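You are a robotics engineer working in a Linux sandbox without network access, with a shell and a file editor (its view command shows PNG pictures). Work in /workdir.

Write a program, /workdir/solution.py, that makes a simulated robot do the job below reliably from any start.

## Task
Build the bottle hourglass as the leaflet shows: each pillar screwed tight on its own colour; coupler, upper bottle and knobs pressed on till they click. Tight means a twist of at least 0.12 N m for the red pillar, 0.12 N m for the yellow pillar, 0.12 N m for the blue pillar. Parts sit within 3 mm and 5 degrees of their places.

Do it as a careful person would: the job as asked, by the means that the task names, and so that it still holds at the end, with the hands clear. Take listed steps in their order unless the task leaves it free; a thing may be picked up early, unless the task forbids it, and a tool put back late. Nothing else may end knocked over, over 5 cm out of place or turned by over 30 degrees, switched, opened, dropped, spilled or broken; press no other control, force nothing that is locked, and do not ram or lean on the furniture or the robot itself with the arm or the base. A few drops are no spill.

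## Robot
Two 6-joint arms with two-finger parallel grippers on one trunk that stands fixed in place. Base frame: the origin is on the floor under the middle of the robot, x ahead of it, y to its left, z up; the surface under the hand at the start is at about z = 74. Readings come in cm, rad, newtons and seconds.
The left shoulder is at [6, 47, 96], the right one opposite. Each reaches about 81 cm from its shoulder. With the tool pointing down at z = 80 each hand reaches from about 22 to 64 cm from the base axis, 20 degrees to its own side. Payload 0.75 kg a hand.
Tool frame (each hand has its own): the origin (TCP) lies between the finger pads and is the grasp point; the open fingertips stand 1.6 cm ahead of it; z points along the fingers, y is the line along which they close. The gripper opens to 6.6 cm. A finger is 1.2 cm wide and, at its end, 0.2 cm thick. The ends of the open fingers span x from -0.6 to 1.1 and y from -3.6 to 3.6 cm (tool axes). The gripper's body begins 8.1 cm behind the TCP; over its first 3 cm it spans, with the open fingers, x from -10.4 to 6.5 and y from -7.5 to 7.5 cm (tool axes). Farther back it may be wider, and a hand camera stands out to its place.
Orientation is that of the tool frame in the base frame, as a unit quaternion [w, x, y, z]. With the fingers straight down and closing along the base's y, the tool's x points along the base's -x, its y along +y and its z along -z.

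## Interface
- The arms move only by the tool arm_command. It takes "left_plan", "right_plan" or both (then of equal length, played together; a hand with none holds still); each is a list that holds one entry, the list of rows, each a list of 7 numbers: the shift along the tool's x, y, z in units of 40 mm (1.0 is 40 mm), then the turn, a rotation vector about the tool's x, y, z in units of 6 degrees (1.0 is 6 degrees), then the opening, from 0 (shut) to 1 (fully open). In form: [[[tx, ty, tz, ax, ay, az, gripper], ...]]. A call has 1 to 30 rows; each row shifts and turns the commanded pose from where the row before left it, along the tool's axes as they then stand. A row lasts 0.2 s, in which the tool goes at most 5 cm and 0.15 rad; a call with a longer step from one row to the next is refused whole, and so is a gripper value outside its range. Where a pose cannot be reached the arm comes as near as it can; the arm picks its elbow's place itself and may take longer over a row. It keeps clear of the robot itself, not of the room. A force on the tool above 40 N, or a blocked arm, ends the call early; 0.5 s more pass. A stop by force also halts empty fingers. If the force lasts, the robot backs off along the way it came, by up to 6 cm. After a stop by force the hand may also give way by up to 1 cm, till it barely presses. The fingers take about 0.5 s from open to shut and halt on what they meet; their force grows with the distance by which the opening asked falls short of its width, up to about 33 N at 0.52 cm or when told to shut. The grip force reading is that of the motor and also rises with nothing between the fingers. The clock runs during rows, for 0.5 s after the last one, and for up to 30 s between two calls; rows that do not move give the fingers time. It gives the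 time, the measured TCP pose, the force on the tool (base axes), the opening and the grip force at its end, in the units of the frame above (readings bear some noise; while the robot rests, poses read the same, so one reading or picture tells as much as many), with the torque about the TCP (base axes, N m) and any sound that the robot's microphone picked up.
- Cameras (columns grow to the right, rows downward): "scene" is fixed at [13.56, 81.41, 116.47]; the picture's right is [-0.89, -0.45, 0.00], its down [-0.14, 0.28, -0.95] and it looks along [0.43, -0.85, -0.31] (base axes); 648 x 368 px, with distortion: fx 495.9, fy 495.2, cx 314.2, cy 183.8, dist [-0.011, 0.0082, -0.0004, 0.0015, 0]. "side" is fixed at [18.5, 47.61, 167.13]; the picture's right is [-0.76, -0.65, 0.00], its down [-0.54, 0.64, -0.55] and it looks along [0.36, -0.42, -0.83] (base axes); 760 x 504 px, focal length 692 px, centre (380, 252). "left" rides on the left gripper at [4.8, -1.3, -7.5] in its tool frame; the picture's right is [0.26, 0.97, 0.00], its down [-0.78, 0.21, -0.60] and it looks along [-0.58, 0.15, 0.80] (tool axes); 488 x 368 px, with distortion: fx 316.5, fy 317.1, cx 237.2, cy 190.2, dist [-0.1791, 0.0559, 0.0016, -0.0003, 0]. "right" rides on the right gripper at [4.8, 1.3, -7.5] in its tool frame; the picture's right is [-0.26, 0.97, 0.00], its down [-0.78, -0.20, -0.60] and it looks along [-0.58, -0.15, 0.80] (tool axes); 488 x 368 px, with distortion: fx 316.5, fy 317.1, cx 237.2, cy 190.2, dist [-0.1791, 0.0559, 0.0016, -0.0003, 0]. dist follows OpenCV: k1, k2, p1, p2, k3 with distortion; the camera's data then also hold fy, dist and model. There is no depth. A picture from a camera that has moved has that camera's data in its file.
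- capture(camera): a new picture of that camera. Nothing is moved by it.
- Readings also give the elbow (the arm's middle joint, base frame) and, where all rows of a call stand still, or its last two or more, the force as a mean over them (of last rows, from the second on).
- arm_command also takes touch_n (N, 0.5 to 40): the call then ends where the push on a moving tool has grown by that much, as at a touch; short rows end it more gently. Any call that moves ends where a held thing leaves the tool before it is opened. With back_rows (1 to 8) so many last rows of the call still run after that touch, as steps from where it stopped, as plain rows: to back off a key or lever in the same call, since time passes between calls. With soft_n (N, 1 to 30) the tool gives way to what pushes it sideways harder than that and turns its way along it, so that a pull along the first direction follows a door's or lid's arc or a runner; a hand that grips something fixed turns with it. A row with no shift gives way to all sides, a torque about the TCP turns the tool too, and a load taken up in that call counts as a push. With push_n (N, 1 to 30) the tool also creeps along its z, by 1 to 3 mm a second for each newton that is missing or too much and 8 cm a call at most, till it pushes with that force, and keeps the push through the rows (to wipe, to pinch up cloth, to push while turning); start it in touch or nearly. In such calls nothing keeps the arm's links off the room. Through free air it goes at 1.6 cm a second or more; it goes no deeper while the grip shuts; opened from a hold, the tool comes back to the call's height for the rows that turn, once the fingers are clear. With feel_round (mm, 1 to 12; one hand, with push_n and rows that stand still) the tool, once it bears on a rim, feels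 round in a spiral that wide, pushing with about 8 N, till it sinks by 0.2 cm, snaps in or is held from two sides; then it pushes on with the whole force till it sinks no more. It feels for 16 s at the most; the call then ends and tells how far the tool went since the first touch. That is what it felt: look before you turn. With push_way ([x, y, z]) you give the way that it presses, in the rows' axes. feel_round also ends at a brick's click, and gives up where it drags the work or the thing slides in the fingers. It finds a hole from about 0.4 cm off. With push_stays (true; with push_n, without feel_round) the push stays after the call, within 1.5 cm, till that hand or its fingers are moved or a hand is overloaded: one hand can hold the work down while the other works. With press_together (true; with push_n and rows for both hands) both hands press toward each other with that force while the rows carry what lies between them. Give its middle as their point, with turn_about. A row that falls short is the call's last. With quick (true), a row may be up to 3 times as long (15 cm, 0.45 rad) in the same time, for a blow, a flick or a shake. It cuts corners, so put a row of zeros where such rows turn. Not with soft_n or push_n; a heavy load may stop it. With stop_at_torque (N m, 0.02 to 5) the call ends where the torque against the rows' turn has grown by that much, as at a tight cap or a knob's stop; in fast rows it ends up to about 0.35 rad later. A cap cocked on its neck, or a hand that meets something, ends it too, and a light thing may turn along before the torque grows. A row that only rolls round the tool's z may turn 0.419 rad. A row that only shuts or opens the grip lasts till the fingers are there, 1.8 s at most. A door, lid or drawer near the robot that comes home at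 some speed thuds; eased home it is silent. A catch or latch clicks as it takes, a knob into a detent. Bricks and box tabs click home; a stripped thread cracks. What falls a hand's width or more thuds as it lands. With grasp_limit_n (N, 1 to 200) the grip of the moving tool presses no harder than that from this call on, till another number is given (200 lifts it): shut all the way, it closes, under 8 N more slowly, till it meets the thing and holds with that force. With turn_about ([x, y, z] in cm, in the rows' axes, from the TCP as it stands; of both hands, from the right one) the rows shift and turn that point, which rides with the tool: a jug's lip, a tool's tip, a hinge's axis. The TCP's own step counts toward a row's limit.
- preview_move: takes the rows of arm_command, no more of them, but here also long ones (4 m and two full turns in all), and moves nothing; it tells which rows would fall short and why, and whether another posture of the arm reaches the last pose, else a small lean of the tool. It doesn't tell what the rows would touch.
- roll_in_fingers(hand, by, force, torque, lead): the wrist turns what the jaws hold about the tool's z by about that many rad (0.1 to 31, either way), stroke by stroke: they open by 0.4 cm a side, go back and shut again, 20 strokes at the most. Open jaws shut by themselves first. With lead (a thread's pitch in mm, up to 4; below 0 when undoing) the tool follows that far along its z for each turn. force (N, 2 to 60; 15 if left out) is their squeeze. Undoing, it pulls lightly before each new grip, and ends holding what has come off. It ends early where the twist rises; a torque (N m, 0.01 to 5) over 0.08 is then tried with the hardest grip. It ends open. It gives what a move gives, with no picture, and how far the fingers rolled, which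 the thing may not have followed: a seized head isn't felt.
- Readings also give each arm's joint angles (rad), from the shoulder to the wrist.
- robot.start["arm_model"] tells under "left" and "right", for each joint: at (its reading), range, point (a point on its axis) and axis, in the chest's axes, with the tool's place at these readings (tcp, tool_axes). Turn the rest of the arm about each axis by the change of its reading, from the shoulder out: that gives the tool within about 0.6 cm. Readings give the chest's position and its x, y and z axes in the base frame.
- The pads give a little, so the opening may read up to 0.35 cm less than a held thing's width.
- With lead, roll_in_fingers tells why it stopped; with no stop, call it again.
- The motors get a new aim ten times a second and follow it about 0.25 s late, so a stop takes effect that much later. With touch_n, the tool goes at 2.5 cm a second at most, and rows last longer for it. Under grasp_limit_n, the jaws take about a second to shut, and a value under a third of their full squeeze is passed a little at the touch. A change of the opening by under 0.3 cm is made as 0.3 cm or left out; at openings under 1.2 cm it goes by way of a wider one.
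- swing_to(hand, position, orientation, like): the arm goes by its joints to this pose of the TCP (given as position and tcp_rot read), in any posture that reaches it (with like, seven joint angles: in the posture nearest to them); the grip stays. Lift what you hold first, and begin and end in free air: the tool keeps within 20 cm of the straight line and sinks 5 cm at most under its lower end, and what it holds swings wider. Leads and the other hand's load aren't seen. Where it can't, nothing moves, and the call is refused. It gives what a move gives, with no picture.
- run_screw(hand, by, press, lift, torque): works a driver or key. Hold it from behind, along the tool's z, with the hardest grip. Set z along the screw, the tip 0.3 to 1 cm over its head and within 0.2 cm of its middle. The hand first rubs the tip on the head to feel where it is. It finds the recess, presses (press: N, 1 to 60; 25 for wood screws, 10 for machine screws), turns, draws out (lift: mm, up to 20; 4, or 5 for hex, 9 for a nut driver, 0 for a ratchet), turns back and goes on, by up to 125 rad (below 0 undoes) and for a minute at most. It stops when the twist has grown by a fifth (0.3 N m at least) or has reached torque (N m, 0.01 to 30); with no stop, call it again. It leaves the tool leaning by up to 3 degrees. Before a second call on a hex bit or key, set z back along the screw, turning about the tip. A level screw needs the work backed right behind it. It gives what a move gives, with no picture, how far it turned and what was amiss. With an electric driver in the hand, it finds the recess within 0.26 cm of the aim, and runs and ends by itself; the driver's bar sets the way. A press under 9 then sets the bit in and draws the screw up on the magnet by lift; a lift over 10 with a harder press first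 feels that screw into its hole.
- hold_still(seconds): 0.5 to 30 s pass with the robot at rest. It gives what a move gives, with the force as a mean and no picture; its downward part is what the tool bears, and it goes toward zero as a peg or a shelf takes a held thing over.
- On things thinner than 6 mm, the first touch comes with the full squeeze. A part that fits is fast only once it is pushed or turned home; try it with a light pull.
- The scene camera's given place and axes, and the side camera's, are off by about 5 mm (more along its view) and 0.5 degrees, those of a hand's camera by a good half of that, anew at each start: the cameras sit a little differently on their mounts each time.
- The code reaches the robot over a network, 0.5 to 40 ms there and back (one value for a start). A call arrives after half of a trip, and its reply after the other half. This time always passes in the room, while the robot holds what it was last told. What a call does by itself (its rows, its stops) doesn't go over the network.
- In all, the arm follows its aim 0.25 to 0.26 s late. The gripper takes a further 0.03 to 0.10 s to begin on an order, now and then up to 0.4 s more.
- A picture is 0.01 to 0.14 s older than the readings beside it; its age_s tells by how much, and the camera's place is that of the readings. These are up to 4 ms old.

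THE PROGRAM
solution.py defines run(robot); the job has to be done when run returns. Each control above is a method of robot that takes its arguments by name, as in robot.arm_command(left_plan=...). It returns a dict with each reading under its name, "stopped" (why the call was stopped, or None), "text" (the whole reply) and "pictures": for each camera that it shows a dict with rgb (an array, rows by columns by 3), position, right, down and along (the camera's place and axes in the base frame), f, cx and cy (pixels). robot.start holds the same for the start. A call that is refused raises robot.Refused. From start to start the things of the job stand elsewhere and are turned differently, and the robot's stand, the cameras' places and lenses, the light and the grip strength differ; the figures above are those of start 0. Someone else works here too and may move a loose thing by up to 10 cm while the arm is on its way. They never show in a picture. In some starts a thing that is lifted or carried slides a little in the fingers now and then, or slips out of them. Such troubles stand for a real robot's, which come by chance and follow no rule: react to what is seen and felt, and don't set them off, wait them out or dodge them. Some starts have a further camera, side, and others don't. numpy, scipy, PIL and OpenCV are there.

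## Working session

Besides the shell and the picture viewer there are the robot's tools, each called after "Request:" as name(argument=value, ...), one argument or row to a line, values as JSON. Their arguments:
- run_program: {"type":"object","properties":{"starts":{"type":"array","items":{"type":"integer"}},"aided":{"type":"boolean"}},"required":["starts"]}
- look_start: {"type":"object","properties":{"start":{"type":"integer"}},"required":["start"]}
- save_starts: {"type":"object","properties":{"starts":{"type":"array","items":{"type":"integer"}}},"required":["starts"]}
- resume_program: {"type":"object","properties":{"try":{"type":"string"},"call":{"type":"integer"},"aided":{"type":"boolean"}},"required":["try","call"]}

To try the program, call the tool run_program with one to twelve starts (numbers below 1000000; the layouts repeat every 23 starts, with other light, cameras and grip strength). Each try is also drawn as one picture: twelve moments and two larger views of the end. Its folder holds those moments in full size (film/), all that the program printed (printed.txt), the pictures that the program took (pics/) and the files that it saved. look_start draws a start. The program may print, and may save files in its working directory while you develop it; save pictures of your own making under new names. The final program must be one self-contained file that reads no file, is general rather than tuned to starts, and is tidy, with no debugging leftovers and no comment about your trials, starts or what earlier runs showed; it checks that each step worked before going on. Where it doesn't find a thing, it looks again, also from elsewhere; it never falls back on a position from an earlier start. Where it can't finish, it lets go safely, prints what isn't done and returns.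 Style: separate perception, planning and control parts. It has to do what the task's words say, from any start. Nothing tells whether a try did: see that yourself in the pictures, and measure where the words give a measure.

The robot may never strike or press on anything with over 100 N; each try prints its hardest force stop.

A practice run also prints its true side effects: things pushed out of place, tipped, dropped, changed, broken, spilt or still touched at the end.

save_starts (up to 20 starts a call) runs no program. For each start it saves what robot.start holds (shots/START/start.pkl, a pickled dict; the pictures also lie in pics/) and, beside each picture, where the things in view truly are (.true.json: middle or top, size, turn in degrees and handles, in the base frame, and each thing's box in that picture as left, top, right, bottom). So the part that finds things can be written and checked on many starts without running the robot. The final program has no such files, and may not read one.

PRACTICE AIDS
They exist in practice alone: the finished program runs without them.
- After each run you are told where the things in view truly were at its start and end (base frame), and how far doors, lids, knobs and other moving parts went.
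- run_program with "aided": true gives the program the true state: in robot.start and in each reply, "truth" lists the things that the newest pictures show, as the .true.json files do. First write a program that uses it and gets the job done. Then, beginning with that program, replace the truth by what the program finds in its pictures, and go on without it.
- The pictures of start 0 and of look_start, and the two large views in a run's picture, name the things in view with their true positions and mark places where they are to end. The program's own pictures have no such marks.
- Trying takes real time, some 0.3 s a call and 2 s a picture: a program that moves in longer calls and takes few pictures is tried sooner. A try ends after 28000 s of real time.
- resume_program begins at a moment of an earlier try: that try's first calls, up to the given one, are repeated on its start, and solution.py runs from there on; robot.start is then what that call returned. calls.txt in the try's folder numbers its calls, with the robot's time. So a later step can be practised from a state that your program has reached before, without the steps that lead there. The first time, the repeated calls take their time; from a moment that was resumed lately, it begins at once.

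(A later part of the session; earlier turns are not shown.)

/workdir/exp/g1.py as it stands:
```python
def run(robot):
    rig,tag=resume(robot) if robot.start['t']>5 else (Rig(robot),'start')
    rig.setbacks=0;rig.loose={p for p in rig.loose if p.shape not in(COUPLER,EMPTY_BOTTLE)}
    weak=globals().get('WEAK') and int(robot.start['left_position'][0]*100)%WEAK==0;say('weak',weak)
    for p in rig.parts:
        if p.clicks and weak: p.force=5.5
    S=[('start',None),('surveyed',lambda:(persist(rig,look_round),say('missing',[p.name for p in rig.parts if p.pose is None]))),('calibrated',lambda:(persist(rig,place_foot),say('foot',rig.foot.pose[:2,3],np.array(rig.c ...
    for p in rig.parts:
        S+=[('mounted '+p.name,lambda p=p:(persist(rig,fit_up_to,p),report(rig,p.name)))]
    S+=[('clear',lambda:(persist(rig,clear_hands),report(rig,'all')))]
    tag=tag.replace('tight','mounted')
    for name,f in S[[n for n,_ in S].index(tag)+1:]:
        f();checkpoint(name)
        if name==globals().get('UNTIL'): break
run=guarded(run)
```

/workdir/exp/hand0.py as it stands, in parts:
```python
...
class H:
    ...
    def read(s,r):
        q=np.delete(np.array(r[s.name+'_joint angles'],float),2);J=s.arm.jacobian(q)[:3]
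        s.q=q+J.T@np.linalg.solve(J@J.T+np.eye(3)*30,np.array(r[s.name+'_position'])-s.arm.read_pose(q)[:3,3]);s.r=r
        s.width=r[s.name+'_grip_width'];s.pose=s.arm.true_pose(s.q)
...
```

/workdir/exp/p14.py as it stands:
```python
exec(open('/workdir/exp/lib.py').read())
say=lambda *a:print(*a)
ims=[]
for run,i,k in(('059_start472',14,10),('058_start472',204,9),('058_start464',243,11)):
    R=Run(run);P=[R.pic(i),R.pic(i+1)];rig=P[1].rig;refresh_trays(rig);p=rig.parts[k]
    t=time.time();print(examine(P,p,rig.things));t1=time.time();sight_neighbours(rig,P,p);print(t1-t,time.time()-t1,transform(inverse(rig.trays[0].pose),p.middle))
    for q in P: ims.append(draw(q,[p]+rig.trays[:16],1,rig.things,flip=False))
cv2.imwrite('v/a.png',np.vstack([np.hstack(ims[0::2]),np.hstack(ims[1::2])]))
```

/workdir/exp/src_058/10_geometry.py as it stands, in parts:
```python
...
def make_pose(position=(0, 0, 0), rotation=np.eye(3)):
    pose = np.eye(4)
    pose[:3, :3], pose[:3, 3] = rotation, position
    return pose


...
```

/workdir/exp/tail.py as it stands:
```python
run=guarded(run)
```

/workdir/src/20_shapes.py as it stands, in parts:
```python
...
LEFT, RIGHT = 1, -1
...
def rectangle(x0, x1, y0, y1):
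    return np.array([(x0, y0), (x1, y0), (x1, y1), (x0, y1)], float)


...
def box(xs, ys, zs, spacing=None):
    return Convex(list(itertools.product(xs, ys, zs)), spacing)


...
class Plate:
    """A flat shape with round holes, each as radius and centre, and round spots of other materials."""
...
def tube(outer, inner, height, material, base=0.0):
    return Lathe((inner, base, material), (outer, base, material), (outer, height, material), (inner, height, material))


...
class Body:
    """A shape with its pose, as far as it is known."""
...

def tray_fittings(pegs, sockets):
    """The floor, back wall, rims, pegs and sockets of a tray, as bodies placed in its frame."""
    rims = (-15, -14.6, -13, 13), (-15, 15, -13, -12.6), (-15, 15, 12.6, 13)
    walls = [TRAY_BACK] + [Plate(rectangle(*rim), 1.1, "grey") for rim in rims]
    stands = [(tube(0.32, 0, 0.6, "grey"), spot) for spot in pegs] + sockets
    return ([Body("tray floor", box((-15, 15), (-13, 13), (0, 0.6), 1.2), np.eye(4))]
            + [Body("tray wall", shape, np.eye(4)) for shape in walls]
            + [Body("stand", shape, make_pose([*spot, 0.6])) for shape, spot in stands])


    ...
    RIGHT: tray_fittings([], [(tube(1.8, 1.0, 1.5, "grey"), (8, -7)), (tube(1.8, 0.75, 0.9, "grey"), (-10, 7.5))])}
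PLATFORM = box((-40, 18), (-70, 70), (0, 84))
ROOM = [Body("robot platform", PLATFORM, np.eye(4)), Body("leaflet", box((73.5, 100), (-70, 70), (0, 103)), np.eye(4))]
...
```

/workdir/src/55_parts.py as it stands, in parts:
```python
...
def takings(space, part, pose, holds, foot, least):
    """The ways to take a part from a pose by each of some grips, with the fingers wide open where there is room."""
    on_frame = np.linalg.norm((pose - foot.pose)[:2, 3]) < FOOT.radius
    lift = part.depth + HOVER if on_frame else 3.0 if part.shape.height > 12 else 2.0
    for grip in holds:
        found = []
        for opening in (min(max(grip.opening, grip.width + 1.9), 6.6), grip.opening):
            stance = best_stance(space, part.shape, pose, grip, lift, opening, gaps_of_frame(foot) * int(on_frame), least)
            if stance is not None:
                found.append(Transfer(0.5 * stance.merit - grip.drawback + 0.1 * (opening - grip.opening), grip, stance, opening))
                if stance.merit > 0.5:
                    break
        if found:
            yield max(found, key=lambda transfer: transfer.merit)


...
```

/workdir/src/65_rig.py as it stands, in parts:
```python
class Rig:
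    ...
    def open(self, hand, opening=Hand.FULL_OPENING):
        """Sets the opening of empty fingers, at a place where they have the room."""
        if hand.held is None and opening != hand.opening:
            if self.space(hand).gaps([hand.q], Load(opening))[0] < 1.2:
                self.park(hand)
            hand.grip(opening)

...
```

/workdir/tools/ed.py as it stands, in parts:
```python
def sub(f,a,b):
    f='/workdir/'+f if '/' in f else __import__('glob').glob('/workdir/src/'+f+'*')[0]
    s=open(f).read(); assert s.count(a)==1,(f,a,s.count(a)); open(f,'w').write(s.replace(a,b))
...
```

View /workdir/v/a.png

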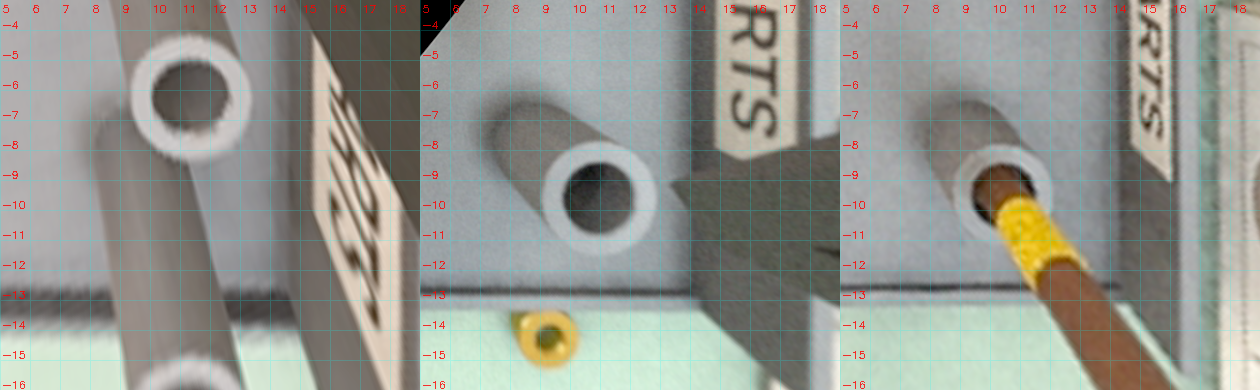

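```bash
cd /workdir && cat > /tmp/e.py <<'E'
exec(open('/workdir/tools/ed.py').read())
s=open('/workdir/src/20_shapes.py').read()
a=s.index('def tray_fittings');b=s.index('PLATFORM = ')
s=s[:a]+'''def tray_fittings(stands):
    """The floor, walls and stands of a tray, as bodies placed in its frame; a stand has two radii, a height and a spot."""
    x, y = TRAY.corners[2]
    rims = [Plate(rectangle(*rim), TRAY.height, "grey") for rim in ((-x, 0.43 - x, -y, y), (-x, x, -y, 0.43 - y), (-x, x, y - 0.43, y))]
    return ([Body("tray floor", box((-x, x), (-y, y), (0, 0.6), 1.2), np.eye(4))]
            + [Body("tray wall", shape, np.eye(4)) for shape in (TRAY_BACK, *rims)]
            + [Body("stand", tube(*sizes, "grey"), make_pose([*spot, 0.6])) for *sizes, spot in stands])


TRAY_BACK = Plate(rectangle(14.42, 14.85, -12.93, 12.93), 4.13, "grey")
TRAY = Plate(rectangle(-14.85, 14.85, -12.93, 12.93), 1.05, "grey", showing=[TRAY_BACK])
TRAY_FITTINGS = {
    LEFT: tray_fittings([(0.36, 0, height, (x, y)) for x, height in ((-11.8, 1.1), (-6.5, 0.7)) for y in (1, 5.2, 9.4)]
                        + [(1.5, 0.92, 2.96, (9.2, y)) for y in (-8, 0, 8)]
                        + [(1.16, 0, 0.86, (-2.82, -5.43)), (0.62, 0, 1.6, (-2.82, -5.43))]),
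    RIGHT: tray_fittings([(1.78, 1.0, 1.48, (8.3, -6.9)), (1.76, 0.75, 0.9, (-9.9, 7.43))])}
'''+s[b:]
open('/workdir/src/20_shapes.py','w').write(s)
sub('55','3.0 if part.shape.height > 12 else 2.0','3.5 if part.shape.height > 12 else 2.0')
E
python /tmp/e.py; python exp/p14.py
```

```text
0.802428771270422
neighbours [('tray f', 1053, 0.56, array([-0.14,  0.11, -0.09])), ('knob o', 84, 0.78, array([-0.19, -0.01,  0.01]))]
1.6858494281768799 0.7361714839935303 [-16.71   0.73   0.67]
0.7691231191562262
neighbours [('tray f', 433, 0.72, array([-0.43,  0.27,  0.1 ]))]
1.6921663284301758 0.5605940818786621 [  9.46 -14.17   0.48]
0.7920421440261948
neighbours [('tray f', 617, 0.8, array([-0.06,  0.42,  0.12]))]
1.7392966747283936 0.610931396484375 [ -0.28 -14.34   0.39]
```

View /workdir/v/a.png

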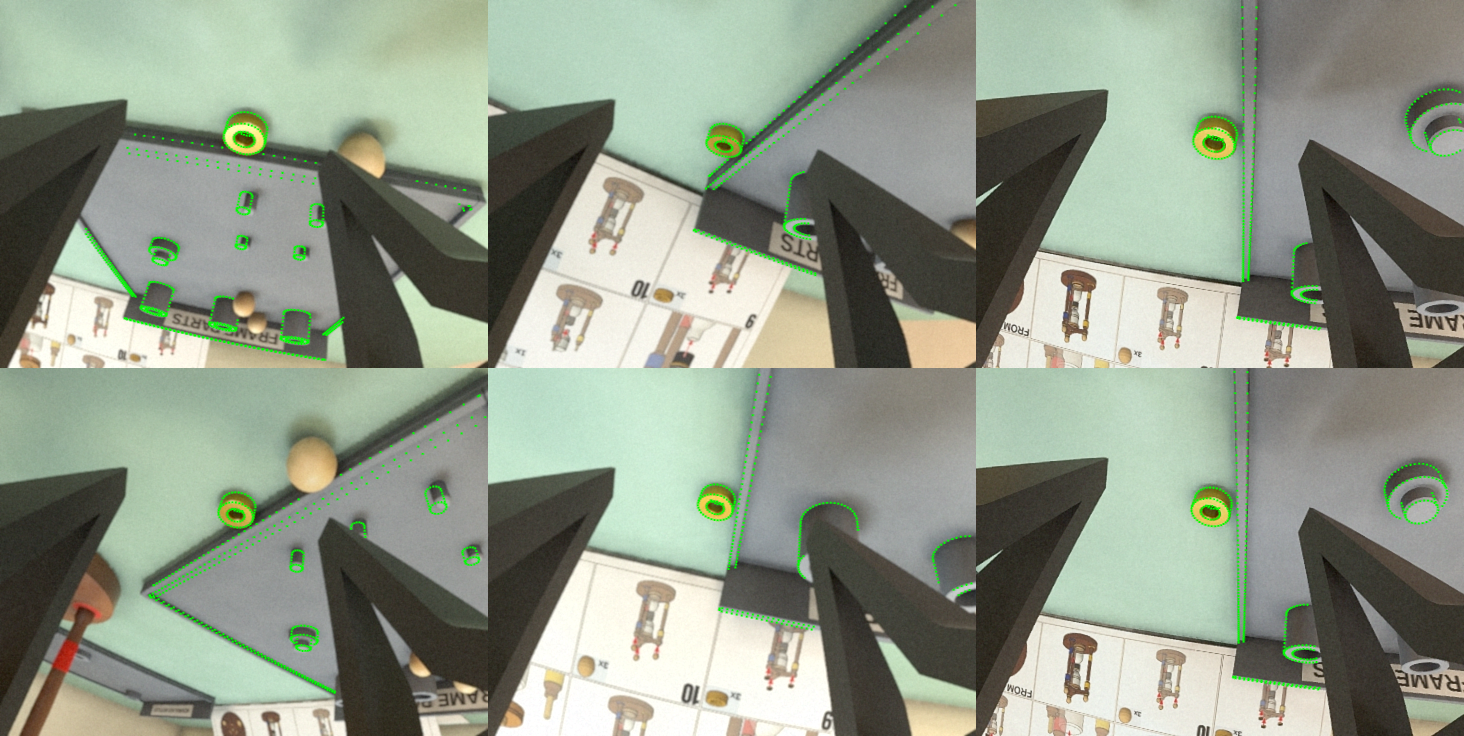

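```bash
cd /workdir; ls; wc -l src/*; cat go.sh final.sh
```

```text
exp
final.sh
go.sh
go2.sh
log.pkl
mk.sh
pics
runs
shots
solution.py
src
start0
tools
v
    20 src/00_head.py
    97 src/10_geometry.py
   224 src/20_shapes.py
   148 src/25_arm.py
    12 src/28_colours.py
   319 src/30_vision.py
    93 src/35_calibration.py
   171 src/40_survey.py
   223 src/50_planning.py
   254 src/55_parts.py
   285 src/60_hand.py
    76 src/65_rig.py
   219 src/70_looking.py
   442 src/75_steps.py
    16 src/90_run.py
  2599 total
#!/bin/bash
cd /workdir; cat src/[0-8]* exp/dev.py exp/g1.py exp/tail.py > solution.py; echo "UNTIL='$1'" >> solution.py; python -c "import solution"
#!/bin/bash
cd /workdir; cat src/[0-9]* | grep -v -E '^\s*(if .*: )?say\(' > solution.py; python -c "import solution" && grep -c say solution.py; wc -l solution.py
```

```bash
cd /workdir; cat src/70_looking*; cat exp/p14.py
```

```text
HIGH_VIEWS = ((0, 55, 0), (30, 50, 40), (0, 65, 90), (20, 70, 150), (0, 40, 0), (-30, 50, -40), (0, 65, -90))
LOW_VIEWS = ((0, 45, 0), (40, 35, 20), (-30, 35, -20), (0, 55, 90), (10, 70, -140), (0, 70, 150))
CLOSE_VIEWS = ((25, 45, 0), (-25, 45, 0), (0, 60, 0), (0, 35, 0), (0, 75, 150), (50, 35, 0), (-50, 35, 0))
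ROUND_VIEWS = ((55, 35, 0), (-55, 35, 0), (0, 80, 150))
UNSURE = 0.36
OWN_CAMERA = np.array([0.01] * 3 + [0.02 * DEG] * 3)


def calibrate(rig, hand, views, distance, moved=False):
    """Looks at the foot from several sides, which tells where it is and how the arm errs; gives the sightings' count."""
    foot, calibration, count = rig.foot, rig.calibration, 0
    for view in views:
        picture = rig.view(hand, [50, -4, 76] if foot.pose is None else foot.middle, distance, *view)
        pose = None if picture is None else find_foot(picture, [])
        if pose is None:
            continue
        if foot.pose is None:
            foot.pose = pose
        if not calibration.places or moved or np.linalg.norm((pose - calibration.foot_pose)[:3, 3]) > 4:
            calibration.new_place(pose)
            moved = False
        rig.move_frame(pose)
        count += calibration.add(picture, [foot], rig.frame)
        rig.move_frame(calibration.foot_pose)
    return count


def find_frame(rig, hand):
    """Looks for the frame till it is seen, farther and farther from where it last stood."""
    if calibrate(rig, hand, HIGH_VIEWS[:2], 24, moved=True):
        return
    for target in itertools.product((50, 34, 62), (0, -18, 18), [TABLE]):
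        picture = rig.view(hand, target, 30)
        pose = None if picture is None else find_foot(picture, [])
        if pose is not None:
            rig.foot.pose = pose if rig.foot.pose is None else rig.foot.pose
            rig.move_frame(pose)
            if calibrate(rig, hand, HIGH_VIEWS[:2], 24, moved=True):
                return
    raise Setback("the foot is not to be seen")


def overview(rig, hand, area, swerve=0):
    """Pictures that cover an area of the table."""
    ticks = [np.linspace(low + 7, high - 7, int((high - low) / 17) + 1) for low, high in area]
    pictures = []
    for k, x in enumerate(ticks[0]):
        for y in ticks[1][::1 - 2 * (k % 2)]:
            reach = np.hypot(x - hand.arm.shoulder[0], y - hand.arm.shoulder[1])
            pictures.append(rig.view(hand, [x, y, 75], 28, swerve, np.clip(112 - reach, 42, 75) - abs(swerve) / 3))
    return [picture for picture in pictures if picture is not None]


def survey(rig, hand):
    """Finds the tray and the parts on a hand's side."""
    side = hand.arm.side
    area, tray = [(31, 71), sorted((2 * side, 50 * side))], []
    missing = [part for part in rig.parts if part.side == side]
    for swerve in (0, 25, -25):
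        pictures = overview(rig, hand, area, swerve)
        if not tray:
            tray = find_tray(pictures, side, rig.things)
            rig.trays += tray
            hand.arm.cast = colour_cast(pictures, tray[0]) if tray else hand.arm.cast
        find_parts(pictures, missing, area, rig.things)
        missing = [part for part in missing if part.pose is None]
        if tray and not missing:
            break


def sight_neighbours(rig, pictures, part):
    """Fits the tray and the loose parts close to a part to its pictures, so that the gaps between them are known."""
    groups = [[body for body in rig.trays if body.pose[1, 3] * side > 0] for side in (LEFT, RIGHT)]
    groups += [[other] for other in rig.things if other in rig.parts and other not in (part, *rig.frame)]
    guesses = [Guess(bodies, np.array([0.45, 0.45, 0.08, 0.002, 0.002, 0.01]), part.middle) for bodies in groups
               if any(body.shape.distance(transform(inverse(body.pose), part.middle[None])) < 6 for body in bodies)]
    before = {body: body.pose for guess in guesses for body in guess.bodies}
    Fit(pictures, [Guess([part], STILL)] + guesses, rig.things).run()
    say('neighbours', [(g.bodies[0].name[:6], len(g.support), round(float(share_found(g)), 2), (g.bodies[0].pose - before[g.bodies[0]])[:3, 3]) for g in guesses])
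    for body in [body for guess in guesses if share_found(guess) < LIKELY for body in guess.bodies]:
        body.pose = before[body]


def look_closely(rig, hand, part):
    """Whether a loose part is where it was thought to be; if so, its pose is now known closely."""
    def take(views, count):
        shots = (rig.view(hand, part.middle, 11 + 0.7 * part.shape.height, *view) for view in views)
        return list(itertools.islice(filter(None, shots), count))

    pictures = take(np.roll(CLOSE_VIEWS, -rig.setbacks, axis=0), 2)
    found = len(pictures) > 0 and examine(pictures, part, rig.things) > 0.5
    if found and part.shape is KNOB and tilt_of(part.pose) > 0.1:
        found = examine(pictures + take(ROUND_VIEWS, 3), part, rig.things) > 0.5
    if found:
        sight_neighbours(rig, pictures, part)
    return found


def confirm(rig, hand, part):
    """Looks closely at a part that has been spotted; other parts thought to lie there are forgotten if it is."""
    mistaken = {other: other.pose for other in rig.things
                if other in rig.parts and other not in (part, *rig.frame) and overlaps(other, [part])}
    for other in mistaken:
        other.pose = None
    if look_closely(rig, hand, part):
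        return True
    for other, pose in mistaken.items():
        other.pose = pose
    return False


def search(rig, hand, part):
    """Finds a loose part: where it was last seen, round that place, or anywhere."""
    areas = [[(24, 72), sorted((-6 * part.side, 50 * part.side))], [(24, 72), (-26, 26)]]
    if part.pose is not None:
        if confirm(rig, hand, part):
            return
        areas.insert(0, [(middle - 16, middle + 16) for middle in part.middle[:2]])
    for area, swerve in zip(areas + areas, [0] * len(areas) + [25] * len(areas)):
        part.pose = None
        rig.unseen = [Body("the lost part", box((18, 100), (-80, 80), (0, TRAY_FLOOR + part.shape.height)), np.eye(4))]
        try:
            pictures = overview(rig, hand, area, swerve)
        finally:
            rig.unseen = []
        for things in (rig.things, rig.frame + rig.trays):
            find_parts(pictures, [part], area, things)
            if part.pose is not None and confirm(rig, hand, part):
                return
    part.pose = None
    raise Setback(f"the {part.name} is not to be seen")


def sight_part(rig, hand, part):
    """Finds a loose part just ahead of the fingers; gives the motion by which it is off."""
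    before, guess = part.pose, Guess([part], np.array([0.4, 0.4, 0.12, 0.01, 0.01, 0.02]))
    picture = hand.shoot()
    for reach in (28, 2):
        Fit([picture], [guess], rig.things, OWN_CAMERA).run(reach)
    if share_found(guess) < 0.35:
        part.pose = before
        if len(guess.support) > 25:
            raise Setback(f"the {part.name} is no longer where it was")
    return part.pose @ inverse(before)


def find_in_fingers(pictures, hand, things, spread):
    """Tries the held part turned in the fingers and slid down in them, and keeps what suits the pictures best."""
    part, pinch, axes = hand.held, transform(hand.pose, FINGERTIPS), hand.pose[:3, :3]
    down, start = unit(axes[:, 1] * axes[2, 1] - UP), hand.pose @ hand.hold
    trials = [Guess([Body(part.name, part.shape, shifted(turned_about(start, pinch, turn(axes[:, 1] * angle * DEG)), slide * down))],
                    spread, pinch, axes)
              for angle in (0, -7, 7, -15, 15, -26, 26) for slide in np.arange(0, part.shape.height / 7, 0.8)]
    for guess in trials:
        copies = [copy.copy(picture) for picture in pictures]
        for reach in (16, 2):
            Fit(copies, [guess], [body for body in things if body is not part], OWN_CAMERA).run(reach)
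    part.pose = max(trials, key=lambda guess: np.sum(guess.support - 0.35)).bodies[0].pose


def sight_frame(rig, hand, watched=(), loose=()):
    """Measures the frame, loose parts on it and what the hand holds, all as they lie to that hand.

    `watched` are pictures by the other hand. It gives the guesses, the frame's first.
    """
    pictures = [hand.shoot(), *watched]
    cameras = np.array([OWN_CAMERA] + [1.5 * Fit.CAMERA_SPREAD] * len(watched))
    rig.move_frame(make_pose([*rig.foot.pose[:2, 3], TABLE], about_z(heading(rig.foot.pose[:, 0]))))
    guesses = [Guess(list(dict.fromkeys([*rig.frame, *loose])), np.array([0.35, 0.35, 0.1, 0.003, 0.003, 0.03]))]
    held = []
    if hand.held is not None:
        turns = [0.02, 0.06, 0.02] if hand.held.shape is not KNOB else [0.1 if watched else 0.003] * 3
        held = [Guess([hand.held], np.array([0.2, 0.05, 0.2, *turns]), hand.pose[:3, 3], hand.pose[:3, :3])]
    for reach in (28, 2):
        Fit(pictures, guesses + held, rig.things, cameras).run(reach)
    if held and share_found(held[0]) < 0.5:
        say('find_in_fingers', share_found(held[0]))
        find_in_fingers(pictures, hand, rig.things, held[0].spread)
        Fit(pictures, guesses + held, rig.things, cameras).run(2)
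    if loose:
        guesses[0].bodies = [body for body in rig.frame if body not in loose]
        guesses += [Guess([body], np.array([0.15, 0.15, 0.3, 0.02, 0.02, 0.02])) for body in loose]
        Fit(pictures, guesses + held, rig.things, cameras).run(12)
    if held and share_found(held[0]) > UNSURE:
        hand.hold = inverse(hand.pose) @ hand.held.pose
    say('sight', [(len(g.support), round(float(share_found(g)), 2)) for g in guesses + held])
    return guesses + held


def watch(rig, hand, postures):
    """Pictures by the other hand, from those of the postures that it can reach while this one keeps still."""
    pictures = []
    for q in postures:
        try:
            rig.travel(hand.other, q, first=False)
        except NoWay:
            continue
        pictures.append(hand.other.shoot())
    return pictures


def plan_watching(rig, hand, part):
    """Where the other hand can watch the lower end of a part without standing in this one's way out.

    A knob is watched from below, since only its hole shows how it leans.
    """
    rig.open(hand.other)
    far = hand.arm.nearest_posture(hand.way_out[-1], hand.q)
    room = rig.space(hand.other).bodies + ([] if far is None else hand.arm.bodies(far, hand.FULL_OPENING))
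    rim = transform(part.pose, part.shape.points[part.shape.points[:, 2] < 1.1])
    occluders = hand.bodies() + opaque([body for body in rig.things if body is not part])
    for elevations in [(-30, -18)] * (part.shape is KNOB and part is hand.held) + [(15, 30, 45)]:
        postures = watching_postures(Space(hand.other.arm, room), np.vstack([rim, rim - 0.4 * UP]), occluders,
                                     hand.other.load, elevations)
        if postures:
            break
    return postures
exec(open('/workdir/exp/lib.py').read())
say=lambda *a:print(*a)
ims=[]
for run,i,k in(('059_start472',14,10),('058_start472',204,9),('058_start464',243,11)):
    R=Run(run);P=[R.pic(i),R.pic(i+1)];rig=P[1].rig;refresh_trays(rig);p=rig.parts[k]
    t=time.time();print(examine(P,p,rig.things));t1=time.time();sight_neighbours(rig,P,p);print(t1-t,time.time()-t1,transform(inverse(rig.trays[0].pose),p.middle))
    for q in P: ims.append(draw(q,[p]+rig.trays[:16],1,rig.things,flip=False))
cv2.imwrite('v/a.png',np.vstack([np.hstack(ims[0::2]),np.hstack(ims[1::2])]))
```

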